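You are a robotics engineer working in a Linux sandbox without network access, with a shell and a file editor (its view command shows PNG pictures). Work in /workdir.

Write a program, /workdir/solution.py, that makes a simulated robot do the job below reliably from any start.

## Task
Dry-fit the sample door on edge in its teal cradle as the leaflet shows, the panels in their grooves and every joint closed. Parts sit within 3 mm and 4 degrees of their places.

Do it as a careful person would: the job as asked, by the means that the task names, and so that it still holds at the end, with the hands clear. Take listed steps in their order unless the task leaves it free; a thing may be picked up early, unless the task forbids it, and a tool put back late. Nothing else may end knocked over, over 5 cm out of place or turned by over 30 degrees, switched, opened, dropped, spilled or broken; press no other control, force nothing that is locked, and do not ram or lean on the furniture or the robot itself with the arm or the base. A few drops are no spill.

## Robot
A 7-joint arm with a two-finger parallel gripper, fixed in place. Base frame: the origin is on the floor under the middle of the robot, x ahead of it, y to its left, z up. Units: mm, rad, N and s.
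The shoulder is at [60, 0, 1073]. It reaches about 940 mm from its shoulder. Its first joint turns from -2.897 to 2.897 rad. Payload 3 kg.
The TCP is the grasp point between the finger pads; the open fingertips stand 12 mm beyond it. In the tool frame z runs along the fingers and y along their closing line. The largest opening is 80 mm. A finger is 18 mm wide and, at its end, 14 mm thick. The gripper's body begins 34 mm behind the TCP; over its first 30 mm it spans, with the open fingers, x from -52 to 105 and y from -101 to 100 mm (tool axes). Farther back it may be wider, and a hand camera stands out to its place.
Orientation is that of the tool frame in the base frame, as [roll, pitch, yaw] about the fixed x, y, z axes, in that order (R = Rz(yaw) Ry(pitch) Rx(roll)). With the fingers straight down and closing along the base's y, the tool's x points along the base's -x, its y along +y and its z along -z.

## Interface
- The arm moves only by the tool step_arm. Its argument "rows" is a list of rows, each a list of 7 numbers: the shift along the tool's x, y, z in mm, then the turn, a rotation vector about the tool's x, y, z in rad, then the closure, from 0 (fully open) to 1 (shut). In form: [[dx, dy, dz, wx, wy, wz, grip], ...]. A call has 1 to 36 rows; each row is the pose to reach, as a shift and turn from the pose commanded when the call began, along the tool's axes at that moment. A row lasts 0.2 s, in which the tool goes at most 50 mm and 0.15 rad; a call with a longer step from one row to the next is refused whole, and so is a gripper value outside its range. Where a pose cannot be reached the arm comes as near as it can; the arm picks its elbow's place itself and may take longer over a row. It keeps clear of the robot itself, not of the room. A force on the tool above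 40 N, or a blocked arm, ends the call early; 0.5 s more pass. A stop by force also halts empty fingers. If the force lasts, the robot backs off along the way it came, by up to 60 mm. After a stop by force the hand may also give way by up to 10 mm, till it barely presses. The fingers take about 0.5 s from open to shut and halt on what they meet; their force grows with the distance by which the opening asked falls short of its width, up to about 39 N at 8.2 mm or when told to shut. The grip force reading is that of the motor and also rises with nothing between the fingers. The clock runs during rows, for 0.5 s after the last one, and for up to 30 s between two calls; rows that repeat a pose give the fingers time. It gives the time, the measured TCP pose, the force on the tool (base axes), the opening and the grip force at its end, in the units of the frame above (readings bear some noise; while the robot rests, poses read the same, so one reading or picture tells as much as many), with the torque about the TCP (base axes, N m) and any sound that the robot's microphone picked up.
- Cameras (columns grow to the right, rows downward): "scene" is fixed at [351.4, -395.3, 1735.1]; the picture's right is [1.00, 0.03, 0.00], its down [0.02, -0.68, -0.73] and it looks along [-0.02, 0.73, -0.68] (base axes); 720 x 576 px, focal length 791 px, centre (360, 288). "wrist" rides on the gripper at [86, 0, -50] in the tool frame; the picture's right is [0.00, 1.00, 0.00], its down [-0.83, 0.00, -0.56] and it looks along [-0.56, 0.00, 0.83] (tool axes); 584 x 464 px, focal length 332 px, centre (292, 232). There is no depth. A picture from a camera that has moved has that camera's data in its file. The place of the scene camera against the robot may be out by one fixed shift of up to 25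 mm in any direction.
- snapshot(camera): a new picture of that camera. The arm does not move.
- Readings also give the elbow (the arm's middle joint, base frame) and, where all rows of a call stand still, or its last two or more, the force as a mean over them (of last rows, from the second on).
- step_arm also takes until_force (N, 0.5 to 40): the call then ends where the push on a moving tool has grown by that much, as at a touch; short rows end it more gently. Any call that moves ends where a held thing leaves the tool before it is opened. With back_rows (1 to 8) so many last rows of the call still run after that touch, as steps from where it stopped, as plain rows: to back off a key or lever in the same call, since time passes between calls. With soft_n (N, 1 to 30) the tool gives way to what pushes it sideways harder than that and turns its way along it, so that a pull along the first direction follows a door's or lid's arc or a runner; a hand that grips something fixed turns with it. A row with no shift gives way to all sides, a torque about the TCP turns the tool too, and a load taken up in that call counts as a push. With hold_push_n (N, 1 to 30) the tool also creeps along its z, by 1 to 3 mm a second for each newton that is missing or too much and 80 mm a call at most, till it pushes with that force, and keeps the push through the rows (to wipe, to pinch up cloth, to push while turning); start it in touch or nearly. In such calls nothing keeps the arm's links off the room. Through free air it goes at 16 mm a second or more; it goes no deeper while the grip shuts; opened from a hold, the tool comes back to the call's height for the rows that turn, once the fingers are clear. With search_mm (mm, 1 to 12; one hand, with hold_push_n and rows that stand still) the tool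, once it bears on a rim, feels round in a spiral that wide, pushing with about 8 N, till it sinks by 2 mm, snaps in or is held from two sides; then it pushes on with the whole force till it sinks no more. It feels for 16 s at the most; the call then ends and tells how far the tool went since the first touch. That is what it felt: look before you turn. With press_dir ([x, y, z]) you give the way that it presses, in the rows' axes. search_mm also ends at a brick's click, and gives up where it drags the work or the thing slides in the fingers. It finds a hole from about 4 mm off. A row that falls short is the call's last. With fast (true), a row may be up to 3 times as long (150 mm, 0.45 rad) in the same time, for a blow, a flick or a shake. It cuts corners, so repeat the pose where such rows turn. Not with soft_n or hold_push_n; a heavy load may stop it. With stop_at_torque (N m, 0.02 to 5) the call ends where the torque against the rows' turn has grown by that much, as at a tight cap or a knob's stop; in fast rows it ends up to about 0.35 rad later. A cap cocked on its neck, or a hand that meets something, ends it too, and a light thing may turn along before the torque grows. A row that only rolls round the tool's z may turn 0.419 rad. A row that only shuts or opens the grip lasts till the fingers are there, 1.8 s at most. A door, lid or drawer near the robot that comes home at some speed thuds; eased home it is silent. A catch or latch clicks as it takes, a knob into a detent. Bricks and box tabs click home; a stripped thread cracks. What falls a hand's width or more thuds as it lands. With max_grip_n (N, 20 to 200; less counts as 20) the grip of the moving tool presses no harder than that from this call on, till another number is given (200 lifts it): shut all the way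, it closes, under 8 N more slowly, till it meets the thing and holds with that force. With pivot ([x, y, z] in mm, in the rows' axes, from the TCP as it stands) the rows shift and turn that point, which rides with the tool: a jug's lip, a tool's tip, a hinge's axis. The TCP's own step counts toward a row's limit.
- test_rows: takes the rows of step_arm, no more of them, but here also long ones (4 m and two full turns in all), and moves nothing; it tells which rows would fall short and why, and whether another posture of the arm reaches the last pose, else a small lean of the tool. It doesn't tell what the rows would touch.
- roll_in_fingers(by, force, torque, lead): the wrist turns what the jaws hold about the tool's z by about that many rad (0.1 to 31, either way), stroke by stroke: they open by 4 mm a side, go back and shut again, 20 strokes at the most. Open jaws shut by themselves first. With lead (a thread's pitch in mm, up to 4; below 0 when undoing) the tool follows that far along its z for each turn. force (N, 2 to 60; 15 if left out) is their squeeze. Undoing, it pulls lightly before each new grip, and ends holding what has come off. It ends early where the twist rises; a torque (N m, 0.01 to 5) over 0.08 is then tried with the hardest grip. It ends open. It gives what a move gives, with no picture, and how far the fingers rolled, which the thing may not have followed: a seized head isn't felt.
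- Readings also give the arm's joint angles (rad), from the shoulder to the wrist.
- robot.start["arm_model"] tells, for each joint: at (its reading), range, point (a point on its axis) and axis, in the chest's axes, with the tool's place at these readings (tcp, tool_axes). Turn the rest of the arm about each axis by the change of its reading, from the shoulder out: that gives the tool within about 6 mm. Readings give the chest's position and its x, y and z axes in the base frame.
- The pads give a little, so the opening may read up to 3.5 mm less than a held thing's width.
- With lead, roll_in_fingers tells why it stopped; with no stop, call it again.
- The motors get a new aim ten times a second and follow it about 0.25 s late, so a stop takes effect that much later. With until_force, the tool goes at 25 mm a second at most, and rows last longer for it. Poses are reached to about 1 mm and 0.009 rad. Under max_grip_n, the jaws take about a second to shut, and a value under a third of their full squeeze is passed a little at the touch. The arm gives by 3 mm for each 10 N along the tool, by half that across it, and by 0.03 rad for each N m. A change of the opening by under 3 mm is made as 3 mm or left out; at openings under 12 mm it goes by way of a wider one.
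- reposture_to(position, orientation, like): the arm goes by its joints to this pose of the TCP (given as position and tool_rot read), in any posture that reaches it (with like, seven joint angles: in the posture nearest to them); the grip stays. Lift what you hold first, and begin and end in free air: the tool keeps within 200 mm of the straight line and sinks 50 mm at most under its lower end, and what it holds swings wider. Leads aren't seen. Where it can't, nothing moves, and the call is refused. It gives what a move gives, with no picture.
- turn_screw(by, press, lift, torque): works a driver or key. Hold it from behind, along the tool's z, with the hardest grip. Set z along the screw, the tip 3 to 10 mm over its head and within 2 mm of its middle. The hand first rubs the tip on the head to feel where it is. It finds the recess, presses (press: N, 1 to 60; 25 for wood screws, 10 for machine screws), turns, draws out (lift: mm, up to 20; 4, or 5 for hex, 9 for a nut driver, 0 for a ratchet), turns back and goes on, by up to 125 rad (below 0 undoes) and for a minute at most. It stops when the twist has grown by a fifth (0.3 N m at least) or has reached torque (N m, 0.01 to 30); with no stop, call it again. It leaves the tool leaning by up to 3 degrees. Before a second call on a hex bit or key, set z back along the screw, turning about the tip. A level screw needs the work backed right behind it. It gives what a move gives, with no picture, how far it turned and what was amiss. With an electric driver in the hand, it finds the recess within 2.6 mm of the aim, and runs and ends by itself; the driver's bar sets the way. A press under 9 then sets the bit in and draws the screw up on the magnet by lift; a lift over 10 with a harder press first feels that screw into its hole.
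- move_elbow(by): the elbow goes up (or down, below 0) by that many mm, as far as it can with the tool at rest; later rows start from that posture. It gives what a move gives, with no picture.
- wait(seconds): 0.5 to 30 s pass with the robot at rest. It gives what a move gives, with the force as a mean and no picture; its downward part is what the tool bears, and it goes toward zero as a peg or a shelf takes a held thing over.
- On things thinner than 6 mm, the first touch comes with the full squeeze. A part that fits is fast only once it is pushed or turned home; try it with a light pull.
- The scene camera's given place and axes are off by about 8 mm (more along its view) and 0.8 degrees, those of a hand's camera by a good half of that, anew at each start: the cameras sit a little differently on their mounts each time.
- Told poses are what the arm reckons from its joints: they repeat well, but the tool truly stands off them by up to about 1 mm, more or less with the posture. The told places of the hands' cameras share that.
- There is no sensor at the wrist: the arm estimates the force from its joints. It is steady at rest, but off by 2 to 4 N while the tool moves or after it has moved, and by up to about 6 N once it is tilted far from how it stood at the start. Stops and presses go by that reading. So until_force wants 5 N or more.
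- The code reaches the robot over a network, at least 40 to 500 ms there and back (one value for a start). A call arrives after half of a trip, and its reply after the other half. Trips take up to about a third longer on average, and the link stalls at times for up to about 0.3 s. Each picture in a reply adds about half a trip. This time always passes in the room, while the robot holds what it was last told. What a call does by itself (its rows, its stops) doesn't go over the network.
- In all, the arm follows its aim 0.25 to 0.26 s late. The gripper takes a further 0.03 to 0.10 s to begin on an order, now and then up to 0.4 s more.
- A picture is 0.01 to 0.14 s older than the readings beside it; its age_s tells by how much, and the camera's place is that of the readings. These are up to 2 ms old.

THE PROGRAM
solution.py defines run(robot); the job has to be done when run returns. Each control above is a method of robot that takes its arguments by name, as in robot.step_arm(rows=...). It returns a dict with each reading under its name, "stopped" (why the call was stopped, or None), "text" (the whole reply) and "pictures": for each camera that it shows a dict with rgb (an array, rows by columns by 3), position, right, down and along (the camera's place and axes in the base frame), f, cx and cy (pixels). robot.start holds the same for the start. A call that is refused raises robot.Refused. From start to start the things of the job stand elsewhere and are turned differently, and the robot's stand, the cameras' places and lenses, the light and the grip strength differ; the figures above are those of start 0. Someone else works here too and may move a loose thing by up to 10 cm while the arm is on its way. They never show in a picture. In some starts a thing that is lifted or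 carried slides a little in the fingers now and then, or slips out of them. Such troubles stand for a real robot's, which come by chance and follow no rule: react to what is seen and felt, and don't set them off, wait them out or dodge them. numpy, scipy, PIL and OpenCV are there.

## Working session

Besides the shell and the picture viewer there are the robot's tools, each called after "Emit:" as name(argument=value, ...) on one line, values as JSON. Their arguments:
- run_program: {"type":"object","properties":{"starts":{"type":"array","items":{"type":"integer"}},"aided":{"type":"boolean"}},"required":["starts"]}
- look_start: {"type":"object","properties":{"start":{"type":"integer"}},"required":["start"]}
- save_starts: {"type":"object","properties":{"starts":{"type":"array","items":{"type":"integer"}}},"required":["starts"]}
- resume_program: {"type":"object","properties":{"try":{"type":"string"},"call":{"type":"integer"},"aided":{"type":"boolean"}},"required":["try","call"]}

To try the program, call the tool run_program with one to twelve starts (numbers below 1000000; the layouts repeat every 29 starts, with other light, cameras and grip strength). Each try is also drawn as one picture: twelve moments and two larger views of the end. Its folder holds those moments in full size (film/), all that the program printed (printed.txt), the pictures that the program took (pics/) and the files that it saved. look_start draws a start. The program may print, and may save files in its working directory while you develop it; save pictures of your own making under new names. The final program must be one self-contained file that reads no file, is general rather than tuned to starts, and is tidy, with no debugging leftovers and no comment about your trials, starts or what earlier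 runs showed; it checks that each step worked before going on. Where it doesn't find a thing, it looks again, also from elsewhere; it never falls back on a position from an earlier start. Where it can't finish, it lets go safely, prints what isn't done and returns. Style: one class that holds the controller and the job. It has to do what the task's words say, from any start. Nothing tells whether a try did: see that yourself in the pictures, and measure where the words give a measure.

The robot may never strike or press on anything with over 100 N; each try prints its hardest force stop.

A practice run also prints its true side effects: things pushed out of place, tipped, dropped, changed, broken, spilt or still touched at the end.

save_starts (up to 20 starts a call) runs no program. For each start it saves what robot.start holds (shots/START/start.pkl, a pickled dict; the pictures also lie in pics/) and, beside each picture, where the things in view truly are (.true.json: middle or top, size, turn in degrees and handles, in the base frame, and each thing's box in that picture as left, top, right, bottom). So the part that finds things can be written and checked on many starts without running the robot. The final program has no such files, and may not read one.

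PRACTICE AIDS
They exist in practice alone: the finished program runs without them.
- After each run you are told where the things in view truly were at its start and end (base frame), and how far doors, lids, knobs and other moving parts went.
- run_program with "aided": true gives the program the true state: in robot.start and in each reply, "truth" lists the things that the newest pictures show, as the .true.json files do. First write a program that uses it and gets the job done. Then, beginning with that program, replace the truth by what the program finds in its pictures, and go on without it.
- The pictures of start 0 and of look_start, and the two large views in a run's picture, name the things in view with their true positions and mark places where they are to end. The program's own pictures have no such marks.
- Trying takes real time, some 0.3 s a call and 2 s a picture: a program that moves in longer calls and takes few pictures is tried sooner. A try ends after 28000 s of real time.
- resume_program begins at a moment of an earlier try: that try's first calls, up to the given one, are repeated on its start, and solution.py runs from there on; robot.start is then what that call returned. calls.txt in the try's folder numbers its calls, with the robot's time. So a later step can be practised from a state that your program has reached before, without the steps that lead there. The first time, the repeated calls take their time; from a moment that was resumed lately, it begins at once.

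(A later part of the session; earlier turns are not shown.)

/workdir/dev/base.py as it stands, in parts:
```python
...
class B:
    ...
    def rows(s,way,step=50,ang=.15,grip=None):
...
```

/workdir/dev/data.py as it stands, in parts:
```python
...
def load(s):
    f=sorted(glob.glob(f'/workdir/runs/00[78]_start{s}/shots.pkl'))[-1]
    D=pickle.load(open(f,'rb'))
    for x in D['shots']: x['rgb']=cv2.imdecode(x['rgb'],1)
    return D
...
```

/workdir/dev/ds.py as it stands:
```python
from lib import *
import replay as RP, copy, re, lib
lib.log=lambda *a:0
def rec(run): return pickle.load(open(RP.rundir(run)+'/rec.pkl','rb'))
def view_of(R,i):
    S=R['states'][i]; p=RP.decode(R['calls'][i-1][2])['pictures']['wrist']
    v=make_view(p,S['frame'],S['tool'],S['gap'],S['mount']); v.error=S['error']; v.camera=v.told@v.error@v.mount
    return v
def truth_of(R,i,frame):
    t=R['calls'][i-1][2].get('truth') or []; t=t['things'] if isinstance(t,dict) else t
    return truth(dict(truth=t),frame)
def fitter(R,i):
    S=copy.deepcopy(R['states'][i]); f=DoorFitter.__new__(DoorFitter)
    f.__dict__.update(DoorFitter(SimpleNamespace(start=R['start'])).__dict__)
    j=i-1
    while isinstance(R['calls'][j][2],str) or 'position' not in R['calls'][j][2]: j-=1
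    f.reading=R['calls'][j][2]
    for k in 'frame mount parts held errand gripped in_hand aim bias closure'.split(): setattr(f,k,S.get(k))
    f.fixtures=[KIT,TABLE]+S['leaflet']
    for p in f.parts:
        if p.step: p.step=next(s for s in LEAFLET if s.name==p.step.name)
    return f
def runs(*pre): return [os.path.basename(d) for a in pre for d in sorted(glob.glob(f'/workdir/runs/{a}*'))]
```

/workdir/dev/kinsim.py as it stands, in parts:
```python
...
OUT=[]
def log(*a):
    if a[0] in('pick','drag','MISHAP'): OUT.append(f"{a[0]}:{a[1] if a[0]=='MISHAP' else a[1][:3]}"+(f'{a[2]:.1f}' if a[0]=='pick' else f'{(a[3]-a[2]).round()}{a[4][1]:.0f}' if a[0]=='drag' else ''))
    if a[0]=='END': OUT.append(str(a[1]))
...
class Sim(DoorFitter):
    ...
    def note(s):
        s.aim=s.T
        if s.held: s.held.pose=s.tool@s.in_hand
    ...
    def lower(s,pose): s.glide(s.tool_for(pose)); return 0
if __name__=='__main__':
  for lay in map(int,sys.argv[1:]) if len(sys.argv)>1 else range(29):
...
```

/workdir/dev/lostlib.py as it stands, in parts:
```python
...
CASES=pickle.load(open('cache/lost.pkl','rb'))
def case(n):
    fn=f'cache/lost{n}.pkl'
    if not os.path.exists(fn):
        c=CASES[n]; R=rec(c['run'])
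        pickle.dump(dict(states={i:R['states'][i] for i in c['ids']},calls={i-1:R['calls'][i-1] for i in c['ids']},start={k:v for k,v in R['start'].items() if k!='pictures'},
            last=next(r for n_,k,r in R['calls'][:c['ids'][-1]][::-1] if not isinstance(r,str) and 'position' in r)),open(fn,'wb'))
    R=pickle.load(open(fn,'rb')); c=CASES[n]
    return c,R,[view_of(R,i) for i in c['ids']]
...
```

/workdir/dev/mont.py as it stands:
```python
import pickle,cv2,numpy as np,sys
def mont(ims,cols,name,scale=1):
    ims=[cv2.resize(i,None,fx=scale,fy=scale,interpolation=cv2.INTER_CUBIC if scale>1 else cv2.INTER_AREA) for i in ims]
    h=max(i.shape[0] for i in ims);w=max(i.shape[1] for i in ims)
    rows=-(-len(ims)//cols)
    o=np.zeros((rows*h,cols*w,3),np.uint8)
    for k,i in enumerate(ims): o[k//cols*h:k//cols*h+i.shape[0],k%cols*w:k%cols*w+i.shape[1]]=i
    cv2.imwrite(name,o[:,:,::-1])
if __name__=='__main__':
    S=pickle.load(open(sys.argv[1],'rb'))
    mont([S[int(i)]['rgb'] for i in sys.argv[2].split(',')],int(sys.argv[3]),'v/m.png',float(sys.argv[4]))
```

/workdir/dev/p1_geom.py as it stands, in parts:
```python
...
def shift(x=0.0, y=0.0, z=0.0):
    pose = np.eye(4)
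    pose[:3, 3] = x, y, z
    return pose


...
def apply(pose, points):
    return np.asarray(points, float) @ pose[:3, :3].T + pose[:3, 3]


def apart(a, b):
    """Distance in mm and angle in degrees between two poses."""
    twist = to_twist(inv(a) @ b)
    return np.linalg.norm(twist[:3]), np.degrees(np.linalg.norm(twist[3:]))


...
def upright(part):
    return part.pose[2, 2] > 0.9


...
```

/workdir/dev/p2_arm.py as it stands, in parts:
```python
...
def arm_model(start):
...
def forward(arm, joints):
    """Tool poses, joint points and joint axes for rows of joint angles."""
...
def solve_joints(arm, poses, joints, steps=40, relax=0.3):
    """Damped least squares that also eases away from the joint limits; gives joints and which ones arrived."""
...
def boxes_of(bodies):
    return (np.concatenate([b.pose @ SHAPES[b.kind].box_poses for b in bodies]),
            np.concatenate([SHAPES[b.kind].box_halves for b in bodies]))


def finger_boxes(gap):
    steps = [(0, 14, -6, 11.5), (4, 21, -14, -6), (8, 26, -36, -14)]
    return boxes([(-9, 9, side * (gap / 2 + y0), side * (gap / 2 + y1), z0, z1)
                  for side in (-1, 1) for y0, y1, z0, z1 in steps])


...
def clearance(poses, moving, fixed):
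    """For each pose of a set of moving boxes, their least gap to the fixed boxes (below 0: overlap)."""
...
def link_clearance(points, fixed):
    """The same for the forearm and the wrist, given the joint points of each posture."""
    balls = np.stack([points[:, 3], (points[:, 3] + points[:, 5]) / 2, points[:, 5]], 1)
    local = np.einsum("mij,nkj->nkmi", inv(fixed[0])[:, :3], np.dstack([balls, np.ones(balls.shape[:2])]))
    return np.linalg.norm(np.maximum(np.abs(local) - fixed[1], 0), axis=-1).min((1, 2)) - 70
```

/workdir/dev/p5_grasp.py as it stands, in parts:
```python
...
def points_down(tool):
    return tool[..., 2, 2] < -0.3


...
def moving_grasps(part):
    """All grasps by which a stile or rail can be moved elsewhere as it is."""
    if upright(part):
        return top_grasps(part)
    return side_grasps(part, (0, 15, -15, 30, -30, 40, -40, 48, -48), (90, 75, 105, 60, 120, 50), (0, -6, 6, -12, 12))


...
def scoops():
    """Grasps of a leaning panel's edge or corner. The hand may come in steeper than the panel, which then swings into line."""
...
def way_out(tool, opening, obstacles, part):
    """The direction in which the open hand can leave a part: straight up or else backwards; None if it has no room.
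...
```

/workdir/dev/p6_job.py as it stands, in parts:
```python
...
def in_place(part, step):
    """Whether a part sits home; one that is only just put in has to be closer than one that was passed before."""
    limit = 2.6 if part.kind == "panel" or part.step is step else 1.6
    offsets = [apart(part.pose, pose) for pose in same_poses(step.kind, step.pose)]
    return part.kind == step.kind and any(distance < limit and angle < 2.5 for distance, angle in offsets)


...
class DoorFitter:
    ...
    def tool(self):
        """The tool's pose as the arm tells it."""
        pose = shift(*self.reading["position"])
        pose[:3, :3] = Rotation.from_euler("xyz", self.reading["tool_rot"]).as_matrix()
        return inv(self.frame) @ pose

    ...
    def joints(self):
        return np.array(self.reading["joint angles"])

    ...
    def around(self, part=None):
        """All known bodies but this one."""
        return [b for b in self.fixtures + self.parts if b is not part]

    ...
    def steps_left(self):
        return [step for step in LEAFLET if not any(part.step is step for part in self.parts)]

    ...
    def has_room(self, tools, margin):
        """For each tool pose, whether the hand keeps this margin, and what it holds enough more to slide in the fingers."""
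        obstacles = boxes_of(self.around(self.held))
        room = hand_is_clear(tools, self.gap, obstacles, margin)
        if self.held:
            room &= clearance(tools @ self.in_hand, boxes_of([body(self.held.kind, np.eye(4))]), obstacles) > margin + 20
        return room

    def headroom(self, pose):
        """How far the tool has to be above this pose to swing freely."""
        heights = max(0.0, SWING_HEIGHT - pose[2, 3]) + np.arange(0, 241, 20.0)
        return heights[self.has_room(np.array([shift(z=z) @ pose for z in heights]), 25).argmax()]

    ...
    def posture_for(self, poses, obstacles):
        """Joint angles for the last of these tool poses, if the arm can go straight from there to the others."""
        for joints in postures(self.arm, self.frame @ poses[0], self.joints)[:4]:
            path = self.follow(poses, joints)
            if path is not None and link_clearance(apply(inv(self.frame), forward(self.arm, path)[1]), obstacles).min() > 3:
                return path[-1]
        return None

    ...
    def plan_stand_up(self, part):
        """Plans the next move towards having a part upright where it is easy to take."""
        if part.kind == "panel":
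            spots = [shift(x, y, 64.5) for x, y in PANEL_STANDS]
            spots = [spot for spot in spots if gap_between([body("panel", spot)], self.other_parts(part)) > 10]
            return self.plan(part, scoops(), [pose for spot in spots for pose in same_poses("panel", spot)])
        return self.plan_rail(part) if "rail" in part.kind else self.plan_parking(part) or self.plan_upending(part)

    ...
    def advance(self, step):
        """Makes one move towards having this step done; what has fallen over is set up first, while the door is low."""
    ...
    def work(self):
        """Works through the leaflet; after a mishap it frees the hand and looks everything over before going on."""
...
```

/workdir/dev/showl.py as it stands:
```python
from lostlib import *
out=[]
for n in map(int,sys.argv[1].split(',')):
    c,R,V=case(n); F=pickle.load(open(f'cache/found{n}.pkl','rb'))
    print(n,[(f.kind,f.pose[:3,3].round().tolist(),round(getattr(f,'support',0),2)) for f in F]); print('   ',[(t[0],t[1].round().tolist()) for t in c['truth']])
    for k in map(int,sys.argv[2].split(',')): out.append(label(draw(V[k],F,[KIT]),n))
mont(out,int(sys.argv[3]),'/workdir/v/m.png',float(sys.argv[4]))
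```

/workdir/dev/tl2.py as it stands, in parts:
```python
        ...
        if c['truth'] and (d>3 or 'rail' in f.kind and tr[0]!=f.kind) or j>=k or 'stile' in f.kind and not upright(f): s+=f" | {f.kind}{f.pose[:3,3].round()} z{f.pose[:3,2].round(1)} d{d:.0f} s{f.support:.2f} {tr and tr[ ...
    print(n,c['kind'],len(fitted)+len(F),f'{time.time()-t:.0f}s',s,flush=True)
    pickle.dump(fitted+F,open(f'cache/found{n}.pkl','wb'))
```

```bash
cd /workdir/dev; cat > rsim.py <<'P'
from kinsim import *
import kinsim, lib, re
from lostlib import case
def log2(*a):
    if a[0]=='pick': OUT.append(f"{a[1][:3]}{a[2]:.1f}"+(f"/{a[7]:.0f}°" if a[7]>1 else '')+f">{a[6][0]:.0f},{a[6][1]:.0f},{a[6][2]:.0f}"*(abs(a[6][1])>1))
    else: kinsim.log(*a)
lib.log=log2; lib.MOST_MISHAPS=0
def load_case(n):
    c,R,V=case(n); S=R['states'][c['ids'][0]]
    f=Sim(0); f.arm=arm_model(R['start']); f.frame=S['frame']; f.fixtures=[KIT,TABLE]+S['leaflet']; f.q=S['joints']; f.note.__func__; f.T=forward(f.arm,f.q[None])[0][0]; f.aim=f.T
    f.parts=pickle.load(open(f'cache/found{n}.pkl','rb'))
    for p in f.parts: p.step=next((t for t in LEAFLET if in_place(p,t)),None)
    return c,f
if __name__=='__main__':
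  for n in map(int,sys.argv[1:]):
    c,f=load_case(n); OUT.clear(); t=time.time()
    odd=[f"{p.kind[:3]}{p.pose[:3,3].round().astype(int).tolist()}up{p.pose[2,:3].round(1).tolist()}" for p in f.parts if not upright(p) and ('rail' not in p.kind or abs(p.pose[2,1])<.9)]
    f.work()
    print(n,len(f.parts),f'{time.time()-t:.0f}s',' '.join(odd).replace(', ',','),'|',' '.join(OUT).replace('pan0.0','p').replace('mid0.0','m').replace('top0.0','t').replace('end0.0','e'),flush=True)
P
sleep 200; cat s1.txt s2.txt | sort -n | cut -c1-230
```

```text
0 panel 7 6s 
1 end rail 7 2s 
2 bottom stile 7 12s 
3 panel 7 7s  | panel[83. 62. 31.] z[-0.  -0.9  0.5] d2 s0.63 door panel
4 mid rail 7 1s 
5 end rail 7 23s  | end rail[ 24. -38.  32.] z[-1.  -0.1  0. ] d1 s0.84 end rail
6 top stile 7 10s  | top stile[127.  96.   9.] z[-0.  1.  0.] d1 s0.86 door stile
7 end rail 7 6s 
8 mid rail 7 7s 
9 top stile 7 0s 
10 end rail 6 67s 
11 panel 6 67s  | panel[326.  11.  28.] z[ 1. -0.  0.] d1 s0.78 door panel
12 top stile 6 67s 
13 bottom stile 7 16s  | bottom stile[  23. -102.   10.] z[ 0.1 -1.   0. ] d1 s0.80 door stile
14 panel 6 180s  | end rail[-138.   -0.   74.] z[-0. -0.  1.] d1 s0.69 end rail | panel[284.  -2.  67.] z[-0.  -0.9  0.5] d1 s0.72 door panel | mid rail[-229. -139.   23.] z[0.3 0.9 0. ] d1 s0.66 mid rail
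15 end rail 5 174s  | end rail[ -37. -113.    9.] z[1.  0.2 0. ] d1 s0.72 end rail | panel[284. -12.  38.] z[-0. -1.  0.] d1 s0.73 door panel | mid rail[-229. -139.   23.] z[-0.3 -0.9  0. ] d1 s0.67 mid rail
16 top stile 4 159s  | mid rail[-229. -139.   23.] z[0.3 0.9 0. ] d1 s0.67 mid rail | panel[284. -12.  38.] z[0. 1. 0.] d1 s0.70 door panel
17 end rail 7 7s 
18 panel 7 7s  | panel[ 179. -120.    3.] z[-1.  0.  0.] d0 s0.75 door panel
19 top stile 7 5s 
20 end rail 7 5s 
21 panel 7 8s  | panel[67. 23. 83.] z[ 0.9 -0.   0.3] d1 s0.88 door panel
22 top stile 7 9s  | top stile[165. 113.  17.] z[-0.1 -1.   0.1] d2 s0.79 door stile
23 panel 7 37s  | top stile[218.  96.  21.] z[0. 0. 1.] d2 s0.68 door stile
24 mid rail 7 10s  | panel[16. 34. 75.] z[0. 0. 1.] d0 s0.84 door panel
25 end rail 7 1s 
26 top stile 7 5s 
27 end rail 7 6s 
28 mid rail 7 5s 
29 panel 7 7s  | panel[159. -29.  63.] z[-1.  0.  0.] d1 s0.82 door panel
30 top stile 7 0s 
31 top stile 7 5s 
32 mid rail 7 2s 
33 panel 7 7s  | panel[270.   4.  39.] z[-0.  1.  0.] d1 s0.77 door panel
34 top stile 7 5s 
35 end rail 7 1s 
36 panel 7 7s  | panel[277. -46.  99.] z[-0. -0.  1.] d1 s0.74 door panel
37 top stile 7 10s  | top stile[137.  99.   8.] z[-0.1  1.   0. ] d2 s0.81 door stile
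38 panel 7 35s  | top stile[213.  95.  21.] z[0. 0. 1.] d2 s0.63 door stile
39 panel 7 61s  | top stile[238.  95.  21.] z[0. 0. 1.] d21 s0.56 door stile
40 end rail 7 43s  | top stile[233.  97.  20.] z[ 0. -0.  1.] d17 s0.65 door stile | panel[ 27. 112.  31.] z[-0.2 -1.   0. ] d1 s0.73 door panel
41 top stile 7 4s 
42 end rail 7 2s 
43 panel 7 0s 
44 top stile 7 5s 
45 end rail 7 69s  | end rail[-24.  42.  39.] z[ 0.  -0.8  0.6] d3 s0.59 end rail
46 panel 7 18s  | panel[309. -60.  65.] z[-0. -0.  1.] d1 s0.69 door panel
47 panel 7 6s  | panel[329.  12.  26.] z[-1.  0.  0.] d4 s0.71 door panel
48 top stile 7 5s 
49 bottom stile 7 12s  | bottom stile[-31. -85.  16.] z[-0.2  1.   0.1] d999 s0.83 None
50 top stile 7 11s 
51 mid rail 7 1s 
52 top stile 7 5s 
53 end rail 7 1s 
54 end rail 7 1s 
```

```bash
cd /workdir/dev; python - <<'P'
from lostlib import *
for n in (10,14,15,16):
    c=CASES[n]; F=pickle.load(open(f'cache/found{n}.pkl','rb'))
    print(n,[(t[0],t[1].round().tolist(),t[3]) for t in c['truth'] if min(np.linalg.norm(f.pose[:3,3]-t[1]) for f in F)>5],len(c['truth']))
P
(timeout 560 python rsim.py 0 2 3 6 11 13 18 21 22 23 24 29 49 50 5 > s1.txt 2>&1 &  timeout 560 python rsim.py 33 36 37 38 39 40 43 45 46 47 14 > s2.txt 2>&1; wait); cat s1.txt s2.txt | sort -n | cut -c1-330
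```

```text
10 [('end rail', [-464.0, -420.0, -723.0], 90)] 7
14 [('door stile', [23.0, -492.0, -677.0], 90)] 7
15 [('door stile', [23.0, -492.0, -677.0], 90), ('end rail', [-135.0, 6.0, 74.0], 172)] 7
16 [('door stile', [23.0, -492.0, -677.0], 90), ('end rail', [-135.0, 6.0, 74.0], 172), ('end rail', [137.0, -0.0, 74.0], 180)] 7
                                                                                            ~~~~~~~~~~~~~~~~~~~~~~~~~~~~~~~~~~~~~~~~~~~~~^^~~~~~~~~~~~~~~~
                                                                                            ~~~~~~~~~~~~~~~~~~~~~~~~~~~~~~~~~~~~~~~~~~~~~^^~~~~~~~~~~~~~~~
                                            ~~~~~~~~~~~~^^^^^^
                                            ~~~~~~~~~~~~^^^^^^
                  ~~~~~~~~~~~^^^^^^^^^^^^
              ~~~^^^^^^^^^^^^^^^^^^^^^^^^^^^^^^^^^^^^^^^^^^^^^^
           ~~~~~~~~~~~~~^^^^^^^^
       ~~~^^^^^^^^^^^^^^^^^^^^^^^^^^^^^^^^^^^^^^^^^^^^^^^^^^^^^^^^^^^^^^^^^^^^^^^^^^^^^^^^^^^^^^^^^^^^^^^
    def pick(s,plan): s.w=plan.grasp.width; super().pick(plan)
    def pick(s,plan): s.w=plan.grasp.width; super().pick(plan)
    elif not (any(self.put_in(step, part) for part in standing) or self.stand_up(parts)):
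    elif not (any(self.put_in(step, part) for part in standing) or self.stand_up(parts)):
    f.work()
    f.work()
    if a[0]=='pick': OUT.append(f"{a[1][:3]}{a[2]:.1f}"+(f"/{a[7]:.0f}°" if a[7]>1 else '')+f">{a[6][0]:.0f},{a[6][1]:.0f},{a[6][2]:.0f}"*(abs(a[6][1])>1))
    if a[0]=='pick': OUT.append(f"{a[1][:3]}{a[2]:.1f}"+(f"/{a[7]:.0f}°" if a[7]>1 else '')+f">{a[6][0]:.0f},{a[6][1]:.0f},{a[6][2]:.0f}"*(abs(a[6][1])>1))
    if any(self.stand_up([part]) for part in self.parts if not upright(part) and "rail" not in part.kind):
    if any(self.stand_up([part]) for part in self.parts if not upright(part) and "rail" not in part.kind):
    log("pick", part.kind, grasp.cost, grasp.opening, part.pose[:3, 3], to_twist(grasp.pose), plan.end.pose[:3, 3], apart(grasp.pose, grasp.settled)[1])
    log("pick", part.kind, grasp.cost, grasp.opening, part.pose[:3, 3], to_twist(grasp.pose), plan.end.pose[:3, 3], apart(grasp.pose, grasp.settled)[1])
    self.advance(self.steps_left()[0])
    self.advance(self.steps_left()[0])
    self.pick(plan)
    self.pick(plan)
    self.transfer(plan)
    self.transfer(plan)
    ~~~^^^^^^^^^^^^^^^^^^^^^^^^^^^^^^^^^^^^^^^^^^^^^^^^^^^^^^^^^^^^^^^^^^^^^^^^^^^^^^^^^^^^^^^^^^^^^^^^^^^^^^^^^^^^^^^^^^^^^^^^^^^^^^^^^^^^^^^^^^^^^^^^^
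    ~~~^^^^^^^^^^^^^^^^^^^^^^^^^^^^^^^^^^^^^^^^^^^^^^^^^^^^^^^^^^^^^^^^^^^^^^^^^^^^^^^^^^^^^^^^^^^^^^^^^^^^^^^^^^^^^^^^^^^^^^^^^^^^^^^^^^^^^^^^^^^^^^^^^
    ~~~~~~^^
    ~~~~~~^^
    ~~~~~~~~~^^^^^^
    ~~~~~~~~~^^^^^^
    ~~~~~~~~~~~~^^^^^^^^^^^^^^^^^^^^^^
    ~~~~~~~~~~~~^^^^^^^^^^^^^^^^^^^^^^
    ~~~~~~~~~~~~~^^^^^^
    ~~~~~~~~~~~~~^^^^^^
  File "/workdir/dev/kinsim.py", line 37, in pick
  File "/workdir/dev/kinsim.py", line 37, in pick
  File "/workdir/dev/p6_job.py", line 426, in pick
  File "/workdir/dev/p6_job.py", line 426, in pick
  File "/workdir/dev/p6_job.py", line 498, in transfer
  File "/workdir/dev/p6_job.py", line 498, in transfer
  File "/workdir/dev/p6_job.py", line 643, in stand_up
  File "/workdir/dev/p6_job.py", line 660, in put_in
  File "/workdir/dev/p6_job.py", line 665, in <genexpr>
  File "/workdir/dev/p6_job.py", line 665, in advance
  File "/workdir/dev/p6_job.py", line 678, in <genexpr>
  File "/workdir/dev/p6_job.py", line 678, in advance
  File "/workdir/dev/p6_job.py", line 698, in work
  File "/workdir/dev/p6_job.py", line 698, in work
  File "/workdir/dev/rsim.py", line 18, in <module>
  File "/workdir/dev/rsim.py", line 18, in <module>
  File "/workdir/dev/rsim.py", line 5, in log2
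  File "/workdir/dev/rsim.py", line 5, in log2
Traceback (most recent call last):
Traceback (most recent call last):
TypeError: can't multiply sequence by non-int of type 'numpy.bool'
TypeError: can't multiply sequence by non-int of type 'numpy.bool'
```

```bash
cd /workdir/dev; sed -i 's/\*(abs(a\[6\]\[1\])>1))/*int(abs(a[6][1])>1))/' rsim.py
(timeout 560 python rsim.py 0 2 3 6 11 13 18 21 22 23 24 29 49 50 5 > s1.txt 2>&1 &  timeout 560 python rsim.py 33 36 37 38 39 40 43 45 46 47 14 > s2.txt 2>&1; wait); cat s1.txt s2.txt | sort -n | cut -c1-330
```

```text
0 7 10s  | p mid0.8 m end4.2>-90,-118,10 end0.8 e p t 
2 7 11s  | bot0.0 top0.8>216,95,22 end1.7 p mid1.3 m end3.2>0,-118,10 end0.8 p t 
3 7 7s pan[83,62,31]up[0.0,0.9,0.5] | p mid1.3 m end3.2>-90,-118,10 end0.8 MISHAP:no panel can be gripped right panel, top stile
5 7 7s end[24,-38,32]up[1.0,-0.0,0.0] | drag:end[ -0. -25.   0.]0 end3.2 e p t 
6 7 26s top[127,96,9]up[-0.0,-1.0,0.0] | drag:top[25.  0.  0.]0 top3.8>200,-135,10 top0.8>230,-125,160 top3.4>200,-135,22 t 
11 6 1s pan[326,11,28]up[-0.4,-0.9,0.0] | pan3.6/47°>310,-60,64 MISHAP:no end rail is to be seen right end rail, right panel, top stile
13 7 22s bot[23,-102,10]up[0.0,1.0,0.0] | bot1.7>0,-120,160 bot3.4>200,-135,22 bot0.0 t>216,95,22 end3.3 p mid1.7 m end3.3>0,-118,10 end0.8 e p t 
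14 6 0s pan[284,-2,67]up[0.0,0.9,0.5] mid[-229,-139,23]up[-1.0,0.0,0.0] | pan1.3>310,50,64 MISHAP:no bottom stile is to be seen bottom stile, left end rail, left panel, mid rail, right end rail, right panel, top stile
18 7 0s pan[179,-120,3]up[-0.0,-1.0,0.0] | MISHAP:no panel can be gripped right panel, top stile
21 7 6s pan[67,23,83]up[0.9,-0.0,0.3] | pan0.5>310,50,64 p mid0.8 m end2.7 e p top0.8 
22 7 5s top[165,113,17]up[0.0,-1.0,0.1] | top5.2/10°>-230,-125,160 top3.4>-230,105,22 MISHAP:no panel is to be seen right panel, top stile
23 7 17s  | p m m end5.3/6°>0,-118,10 end0.8 p t 
24 7 1s  | m MISHAP:no mid rail can be gripped mid rail, right end rail, right panel, top stile
29 7 2s pan[159,-29,63]up[-0.9,0.3,0.0] | pan1.3>310,-60,64 p t 
33 7 2s pan[270,4,39]up[-0.0,1.0,0.0] | pan4.2/55°>310,-60,64 p t 
36 7 1s  | p t 
37 7 9s top[137,99,8]up[0.0,-1.0,0.0] | top5.7>200,-135,10 top0.8>-230,-125,160 top3.4>-230,105,22 MISHAP:no panel is to be seen right panel, top stile
38 7 7s pan[185,78,47]up[-0.0,-0.9,0.5] | pan3.7/55°>310,50,64 p mid1.7 m end2.3>0,-118,10 end1.3 p top1.5 
39 7 6s pan[28,112,31]up[-0.5,0.9,0.0] | t>200,-135,22 p m m end2.8 MISHAP:no panel can be gripped right panel, top stile
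40 7 4s pan[27,112,31]up[0.5,0.9,0.0] | t>200,-135,22 end2.3 MISHAP:no panel can be gripped right panel, top stile
43 7 2s  | p top1.5 
45 7 5s end[-24,42,39]up[-0.0,0.8,0.6] | end0.8 p mid0.8 m MISHAP:no end rail can be gripped right end rail, right panel, top stile
46 7 4s  | end2.7>0,-118,10 end0.8 p t 
47 7 5s pan[329,12,26]up[-0.4,0.9,0.0] | pan3.9/38°>310,-60,64 end2.7>0,-118,10 end0.8 p t 
49 7 9s bot[-31,-85,16]up[0.0,-1.0,0.1] | bot0.8>230,-125,160 bot3.4>0,-135,22 MISHAP:no clear way was found bottom stile, left end rail, left panel, mid rail, right end rail, right panel, top stile
50 7 15s  | drag:top[-18. -18.   0.]0 top1.9>200,-135,22 e e p mid0.5 m end5.7 e p t 
```

```bash
cd /workdir/dev; cat > why.py <<'P'
from rsim import *
def why(f,p,G,n=6):
    O=f.around(p); ob=boxes_of(O); own=boxes_of([p]); rows=[]
    for g in G:
        T=p.pose@g.pose
        if not points_down(T): continue
        c=[(clearance(T,finger_boxes(g.opening),boxes_of([b]))[0]-1,'f:'+b.kind) for b in O+[p]]+[(clearance(T,HAND,boxes_of([b]))[0]-4,'h:'+b.kind) for b in O+[p]]
        rows.append((min(c),g,T))
    rows.sort(key=lambda r:-r[0][0])
    for c,g,T in rows[:n]: print('  ',round(c[0],1),c[1],'cost',round(g.cost,1),'skew',round(apart(g.pose,g.settled)[1]),T[:3,3].round(),T[:3,2],'way',way_out(T,g.opening,ob,own),'reach',f.posture_for([T],ob) is not None)
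def show(f):
    print([(p.kind[:3],p.pose[:3,3].round().astype(int).tolist(),p.step and p.step.name) for p in f.parts])
P
cat > t7.py <<'P'
from why import *
for n in (22,37):
    c,f=load_case(n); show(f)
for n in (3,39):
    c,f=load_case(n); show(f)
    p=next(p for p in f.parts if p.kind=='panel' and not upright(p)); print(n,p.pose[:3].round(2).tolist()); why(f,p,scoops())
c,f=load_case(45); f.work(); show(f)
p=next(p for p in f.parts if p.kind=='end rail' and not p.step); why(f,p,moving_grasps(p),3)
import traceback
c,f=load_case(49)
try:
    for _ in range(4): f.advance(f.steps_left()[0])
except Mishap: traceback.print_exc(limit=-3); show(f); print(f.tool,f.q,f.held)
P
python t7.py; python showl.py 3,39,45,24 0,3,4 3 0.7 >/dev/null
```

```text
[('bot', [0, 0, 33], 'bottom stile'), ('end', [-138, 0, 110], 'left end rail'), ('pan', [-69, 0, 109], 'left panel'), ('mid', [0, 0, 110], 'mid rail'), ('end', [138, 0, 110], 'right end rail'), ('pan', [-69, 0, 109], 'left panel'), ('top', [165, 113, 17], None)]
[('bot', [0, 0, 33], 'bottom stile'), ('pan', [-69, 0, 110], 'left panel'), ('mid', [1, 0, 110], 'mid rail'), ('end', [-138, 0, 110], 'left end rail'), ('end', [138, 0, 110], 'right end rail'), ('pan', [-69, 0, 110], 'left panel'), ('top', [137, 99, 8], None)]
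[('bot', [0, 0, 32], 'bottom stile'), ('end', [-138, 0, 110], 'left end rail'), ('top', [200, -135, 21], None), ('mid', [-349, 52, 10], None), ('end', [-213, 94, 9], None), ('pan', [311, -60, 64], None), ('pan', [83, 62, 31], None)]
3 [[1.0, -0.01, -0.01, 83.39], [-0.0, 0.45, -0.89, 62.3], [0.01, 0.89, 0.45, 30.95]]
   -8.4 f:bottom stile cost 5.4 skew 55 [118.  19.  57.] [ 0.01  0.14 -0.99] way None reach True
   -8.4 f:bottom stile cost 5.4 skew 55 [118.  19.  57.] [ 0.01  0.14 -0.99] way None reach True
   -8.5 f:bottom stile cost 4.9 skew 55 [83. 19. 57.] [ 0.01  0.14 -0.99] way None reach True
   -8.5 f:bottom stile cost 4.9 skew 55 [83. 19. 57.] [ 0.01  0.14 -0.99] way None reach True
   -8.6 f:bottom stile cost 5.4 skew 55 [48. 19. 57.] [ 0.01  0.14 -0.99] way None reach True
   -8.6 f:bottom stile cost 5.4 skew 55 [48. 19. 57.] [ 0.01  0.14 -0.99] way None reach True
[('bot', [0, 0, 32], 'bottom stile'), ('end', [-138, 0, 110], 'left end rail'), ('mid', [-336, -148, 10], None), ('end', [-258, -120, 10], None), ('pan', [310, -61, 64], None), ('pan', [28, 112, 31], None), ('top', [238, 95, 21], None)]
39 [[-0.85, -0.5, 0.18, 28.24], [0.16, 0.09, 0.98, 111.58], [-0.5, 0.86, 0.01, 30.69]]
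   -0.6 f:bottom stile cost 5.4 skew 55 [47. 58. 45.] [ 0.05  0.31 -0.95] way None reach True
   -0.6 f:bottom stile cost 6.6 skew 55 [50. 53. 50.] [ 0.05  0.31 -0.95] way None reach True
   -0.6 f:bottom stile cost 5.4 skew 55 [47. 58. 45.] [ 0.05  0.31 -0.95] way None reach True
   -0.6 f:bottom stile cost 6.6 skew 55 [50. 53. 50.] [ 0.05  0.31 -0.95] way None reach True
   -1.6 h:bottom stile cost 6.1 skew 47 [52. 51. 52.] [-0.06  0.39 -0.92] way None reach True
   -1.6 h:bottom stile cost 6.1 skew 47 [52. 51. 52.] [-0.06  0.39 -0.92] way None reach True
[('bot', [0, 0, 32], 'bottom stile'), ('mid', [0, 0, 110], 'mid rail'), ('top', [217, 96, 22], None), ('pan', [310, -60, 65], None), ('end', [-138, 0, 110], 'left end rail'), ('pan', [-69, 0, 110], 'left panel'), ('end', [-24, 42, 39], None)]
   12.5 f:end rail cost 1.7 skew 0 [-24.  47.  46.] [-0.01 -0.57 -0.82] way [0. 0. 1.] reach False
   11.5 h:mid rail cost 3.2 skew 0 [-24.  59.  38.] [-0.01 -0.33 -0.94] way [0. 0. 1.] reach True
   11.2 f:end rail cost 1.5 skew 6 [-24.  44.  42.] [ 0.09 -0.56 -0.82] way [0. 0. 1.] reach False
[('pan', [310, -60, 65], None), ('top', [0, 110, 22], None), ('mid', [-346, 11, 9], None), ('end', [-266, -129, 9], None), ('end', [-205, 115, 10], None), ('bot', [230, -125, 160], None), ('pan', [311, 51, 64], None)]
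[[   0.     -1.     -0.    230.  ]
 [  -0.44   -0.      0.9  -194.42]
 [  -0.9    -0.     -0.44  260.69]
 [   0.      0.      0.      1.  ]] [-0.4  -0.36  0.03  2.82  2.41  0.52 -2.65] NoneTraceback (most recent call last):
  File "/workdir/dev/p6_job.py", line 427, in pick
    self.hover(plan)
    ~~~~~~~~~~^^^^^^
  File "/workdir/dev/kinsim.py", line 19, in hover
    s.set_fingers(80); s.travel(shift(*HOVER*plan.start.way)@plan.part.pose@plan.grasp.pose,plan.start.joints); s.misses.append(np.eye(4)); s.set_fingers(plan.grasp.opening)
                       ~~~~~~~~^^^^^^^^^^^^^^^^^^^^^^^^^^^^^^^^^^^^^^^^^^^^^^^^^^^^^^^^^^^^^^^^^^^^^^^^^^^^^^^
  File "/workdir/dev/p6_job.py", line 241, in travel
    raise Mishap("no clear way was found")
lib.Mishap: no clear way was found
```

View /workdir/v/m.png

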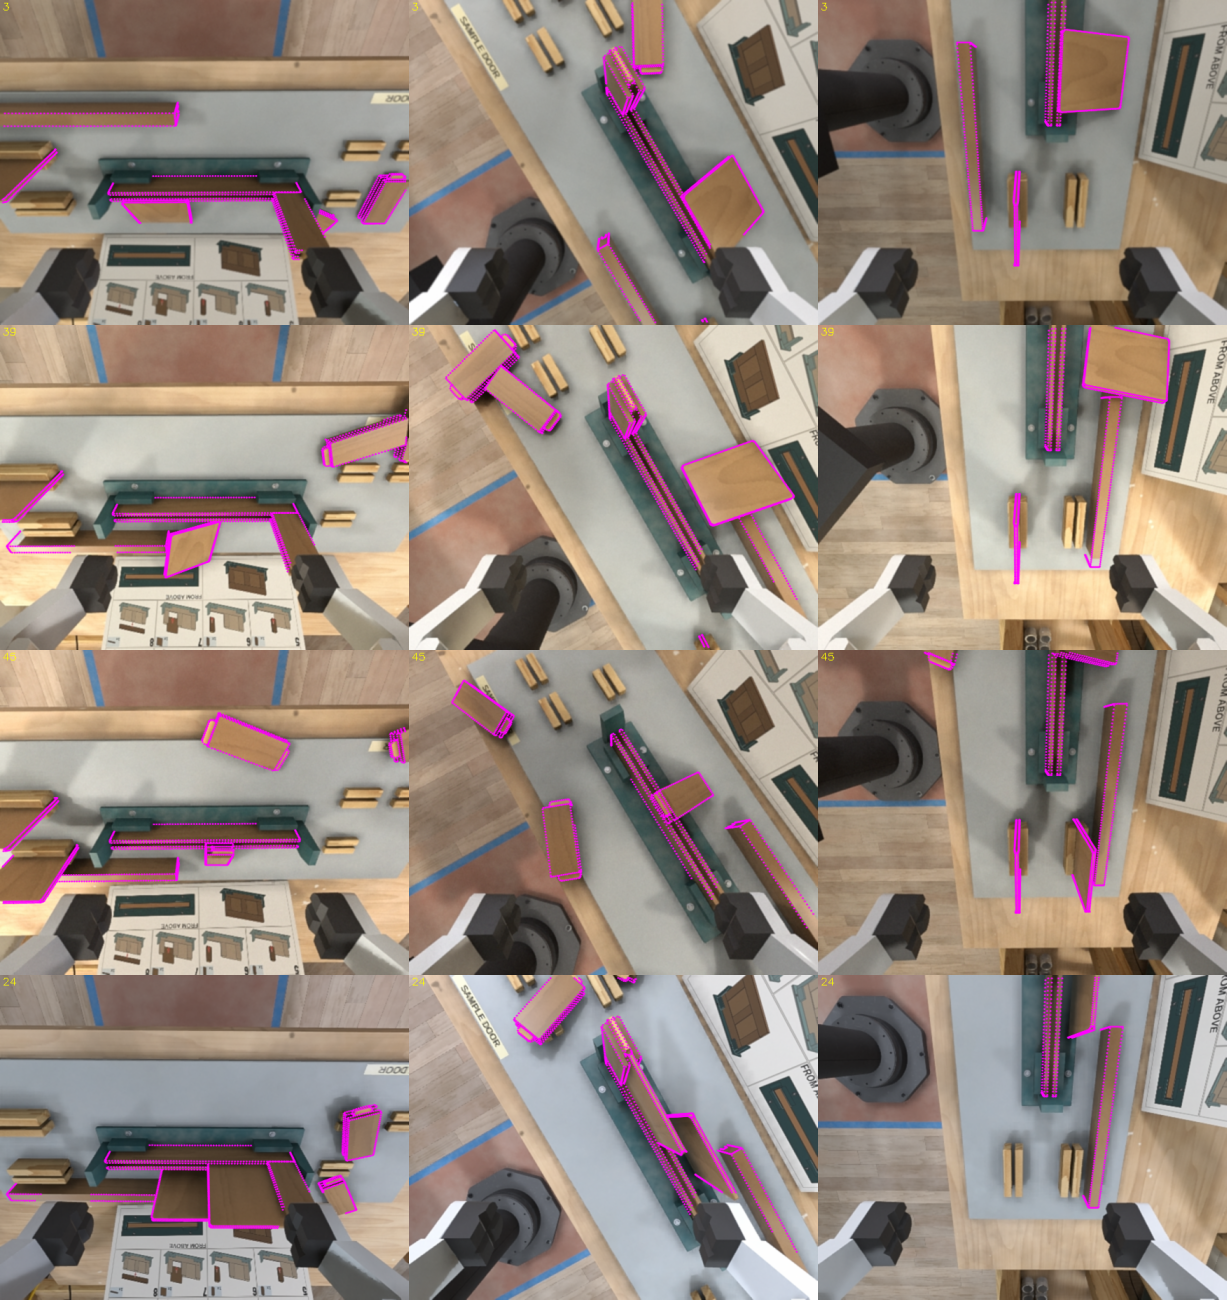

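```bash
cd /workdir/dev; cat > t8.py <<'P'
from ds import *
rows=[]
for run in runs('019','017'):
    R=rec(run); arm=arm_model(R['start']); S=R['states'][min(R['states'])]; fr=S['frame']
    Q=[R['start']['joint angles']]; W=[]; miny=0; maxz=0; bad=[]
    for n,k,r in R['calls']:
        if isinstance(r,str) or 'joint angles' not in r or n=='snapshot': continue
        q=np.array(r['joint angles'])
        if n=='reposture_to' and r['grip_force']>15 and r['finger_gap']<50:
            T=inv(fr)@forward(arm,np.linspace(Q[-1],q,10))[0]; miny=min(miny,T[:,1,3].min()); maxz=max(maxz,T[:,2,3].max())
        Q.append(q)
    P=forward(arm,np.array(Q))[1]; d=np.linalg.norm(P[:,5,:2]-arm.points[0,:2],axis=1); i=d.argmin()
    print(run[:3],run[9:],'sh',apply(inv(fr),arm.points[0]).round()[:2],'wrist',d[i].round(),(P[i,5,2]-arm.points[0,2]).round(),'held miny',round(miny),'maxz',round(maxz))
P
python t8.py
```

```text
019 100 sh [  89. -601.] wrist 268.0 130.0 held miny 0 maxz 0
019 101 sh [ -18. -618.] wrist 292.0 68.0 held miny -165 maxz 493
019 102 sh [ 239. -601.] wrist 355.0 89.0 held miny -173 maxz 384
019 103 sh [ 133. -567.] wrist 259.0 163.0 held miny -159 maxz 336
019 104 sh [  83. -667.] wrist 346.0 127.0 held miny -179 maxz 378
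019 105 sh [ 139. -550.] wrist 278.0 92.0 held miny -171 maxz 491
019 106 sh [  88. -651.] wrist 334.0 71.0 held miny -167 maxz 409
019 107 sh [ 183. -667.] wrist 381.0 77.0 held miny -175 maxz 413
019 108 sh [ 131. -568.] wrist 285.0 87.0 held miny -187 maxz 492
019 109 sh [  82. -567.] wrist 273.0 83.0 held miny -156 maxz 492
019 110 sh [  82. -518.] wrist 224.0 144.0 held miny -149 maxz 355
019 111 sh [ 148. -668.] wrist 279.0 118.0 held miny -168 maxz 345
017 10 sh [ 181. -618.] wrist 337.0 80.0 held miny -178 maxz 345
017 16 sh [ 133. -568.] wrist 273.0 80.0 held miny -166 maxz 350
017 19 sh [  90. -650.] wrist 242.0 175.0 held miny -168 maxz 404
017 2 sh [ 190. -551.] wrist 284.0 84.0 held miny -158 maxz 339
017 20 sh [ 182. -669.] wrist 335.0 138.0 held miny -174 maxz 399
017 22 sh [  81. -567.] wrist 270.0 81.0 held miny -156 maxz 492
017 23 sh [  82. -517.] wrist 255.0 172.0 held miny -149 maxz 491
017 25 sh [  33. -568.] wrist 264.0 78.0 held miny -167 maxz 377
017 4 sh [ 282. -568.] wrist 348.0 86.0 held miny -187 maxz 492
017 5 sh [ 190. -550.] wrist 284.0 85.0 held miny -160 maxz 338
017 6 sh [ 132. -618.] wrist 304.0 177.0 held miny -189 maxz 504
017 8 sh [  32. -568.] wrist 244.0 70.0 held miny -163 maxz 489
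```

```bash
cd /workdir/dev; cat > t7.py <<'P'
from why import *
c,f=load_case(49)
f.advance(f.steps_left()[0])
p=next(p for p in f.parts if p.kind=='bottom stile')
pl=f.plan_stand_up(p); g=shift(*HOVER*pl.start.way)@p.pose@pl.grasp.pose
print(f.q,f.tool[:3,3],f.tool[:3,2],f.tool[:3,0]); print(pl.start.joints,g[:3,3],g[:3,2],g[:3,0],f.headroom(f.tool),f.headroom(g),pl.end.joints)
print(f.arm.low,f.arm.high)
f.g=80
for extra in (0,70,140):
    down=f.headroom(g)+extra
    end,ok=solve_joints(f.arm,f.frame@shift(z=down)@g,pl.start.joints[None],24,.15*bool(down)); end=end[0]
    tools,points,_=forward(f.arm,np.linspace(f.q,end,12))
    print(extra,end,ok,f.has_room(inv(f.frame)@tools,20).astype(int),(inv(f.frame)@tools)[:,2,3].round(),link_clearance(apply(inv(f.frame),points),boxes_of(f.around())).round())
P
python t7.py
```

```text
[-0.24 -0.14 -0.19  2.82  2.55  0.7  -2.89] [ 230.   -194.42  190.69] [-0.    0.9  -0.44] [ 0.   -0.44 -0.9 ]
[ 1.51  1.26 -1.44  2.47  0.17  0.62  1.55] [ 156.55 -125.    188.47] [ 0.91  0.   -0.41] [-0.41  0.   -0.91] 0.0 0.0 [ 0.37  0.27 -0.23  2.43  0.95  0.6   0.88]
[-2.86 -1.73 -2.86  0.1  -2.86 -0.58 -3.65] [2.86 1.73 2.86 3.04 2.86 3.12 2.08]
0 [ 1.6   1.29 -1.35  2.41  0.21  0.74  1.65] [ True] [1 1 1 1 0 0 0 0 0 0 0 1] [191. 146. 103.  64.  32.  10.   0.   6.  28.  66. 121. 188.] [142. 121. 107.  98.  93.  89.  85.  84.  88. 102. 132. 180.]
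70 [ 1.66  1.24 -1.5   2.42  0.13  0.8   1.57] [ True] [1 1 1 1 0 0 0 0 0 0 0 1] [191. 148. 107.  70.  41.  22.  18.  31.  61. 111. 177. 258.] [142. 122. 109.  99.  92.  84.  77.  72.  74.  91. 127. 183.]
140 [ 1.71  1.21 -1.66  2.4   0.07  0.87  1.49] [ True] [1 1 1 1 1 0 0 0 0 0 0 1] [191. 151. 111.  77.  50.  35.  36.  56.  95. 155. 234. 328.] [142. 123. 109.  98.  88.  77.  66.  57.  58.  78. 126. 199.]
```

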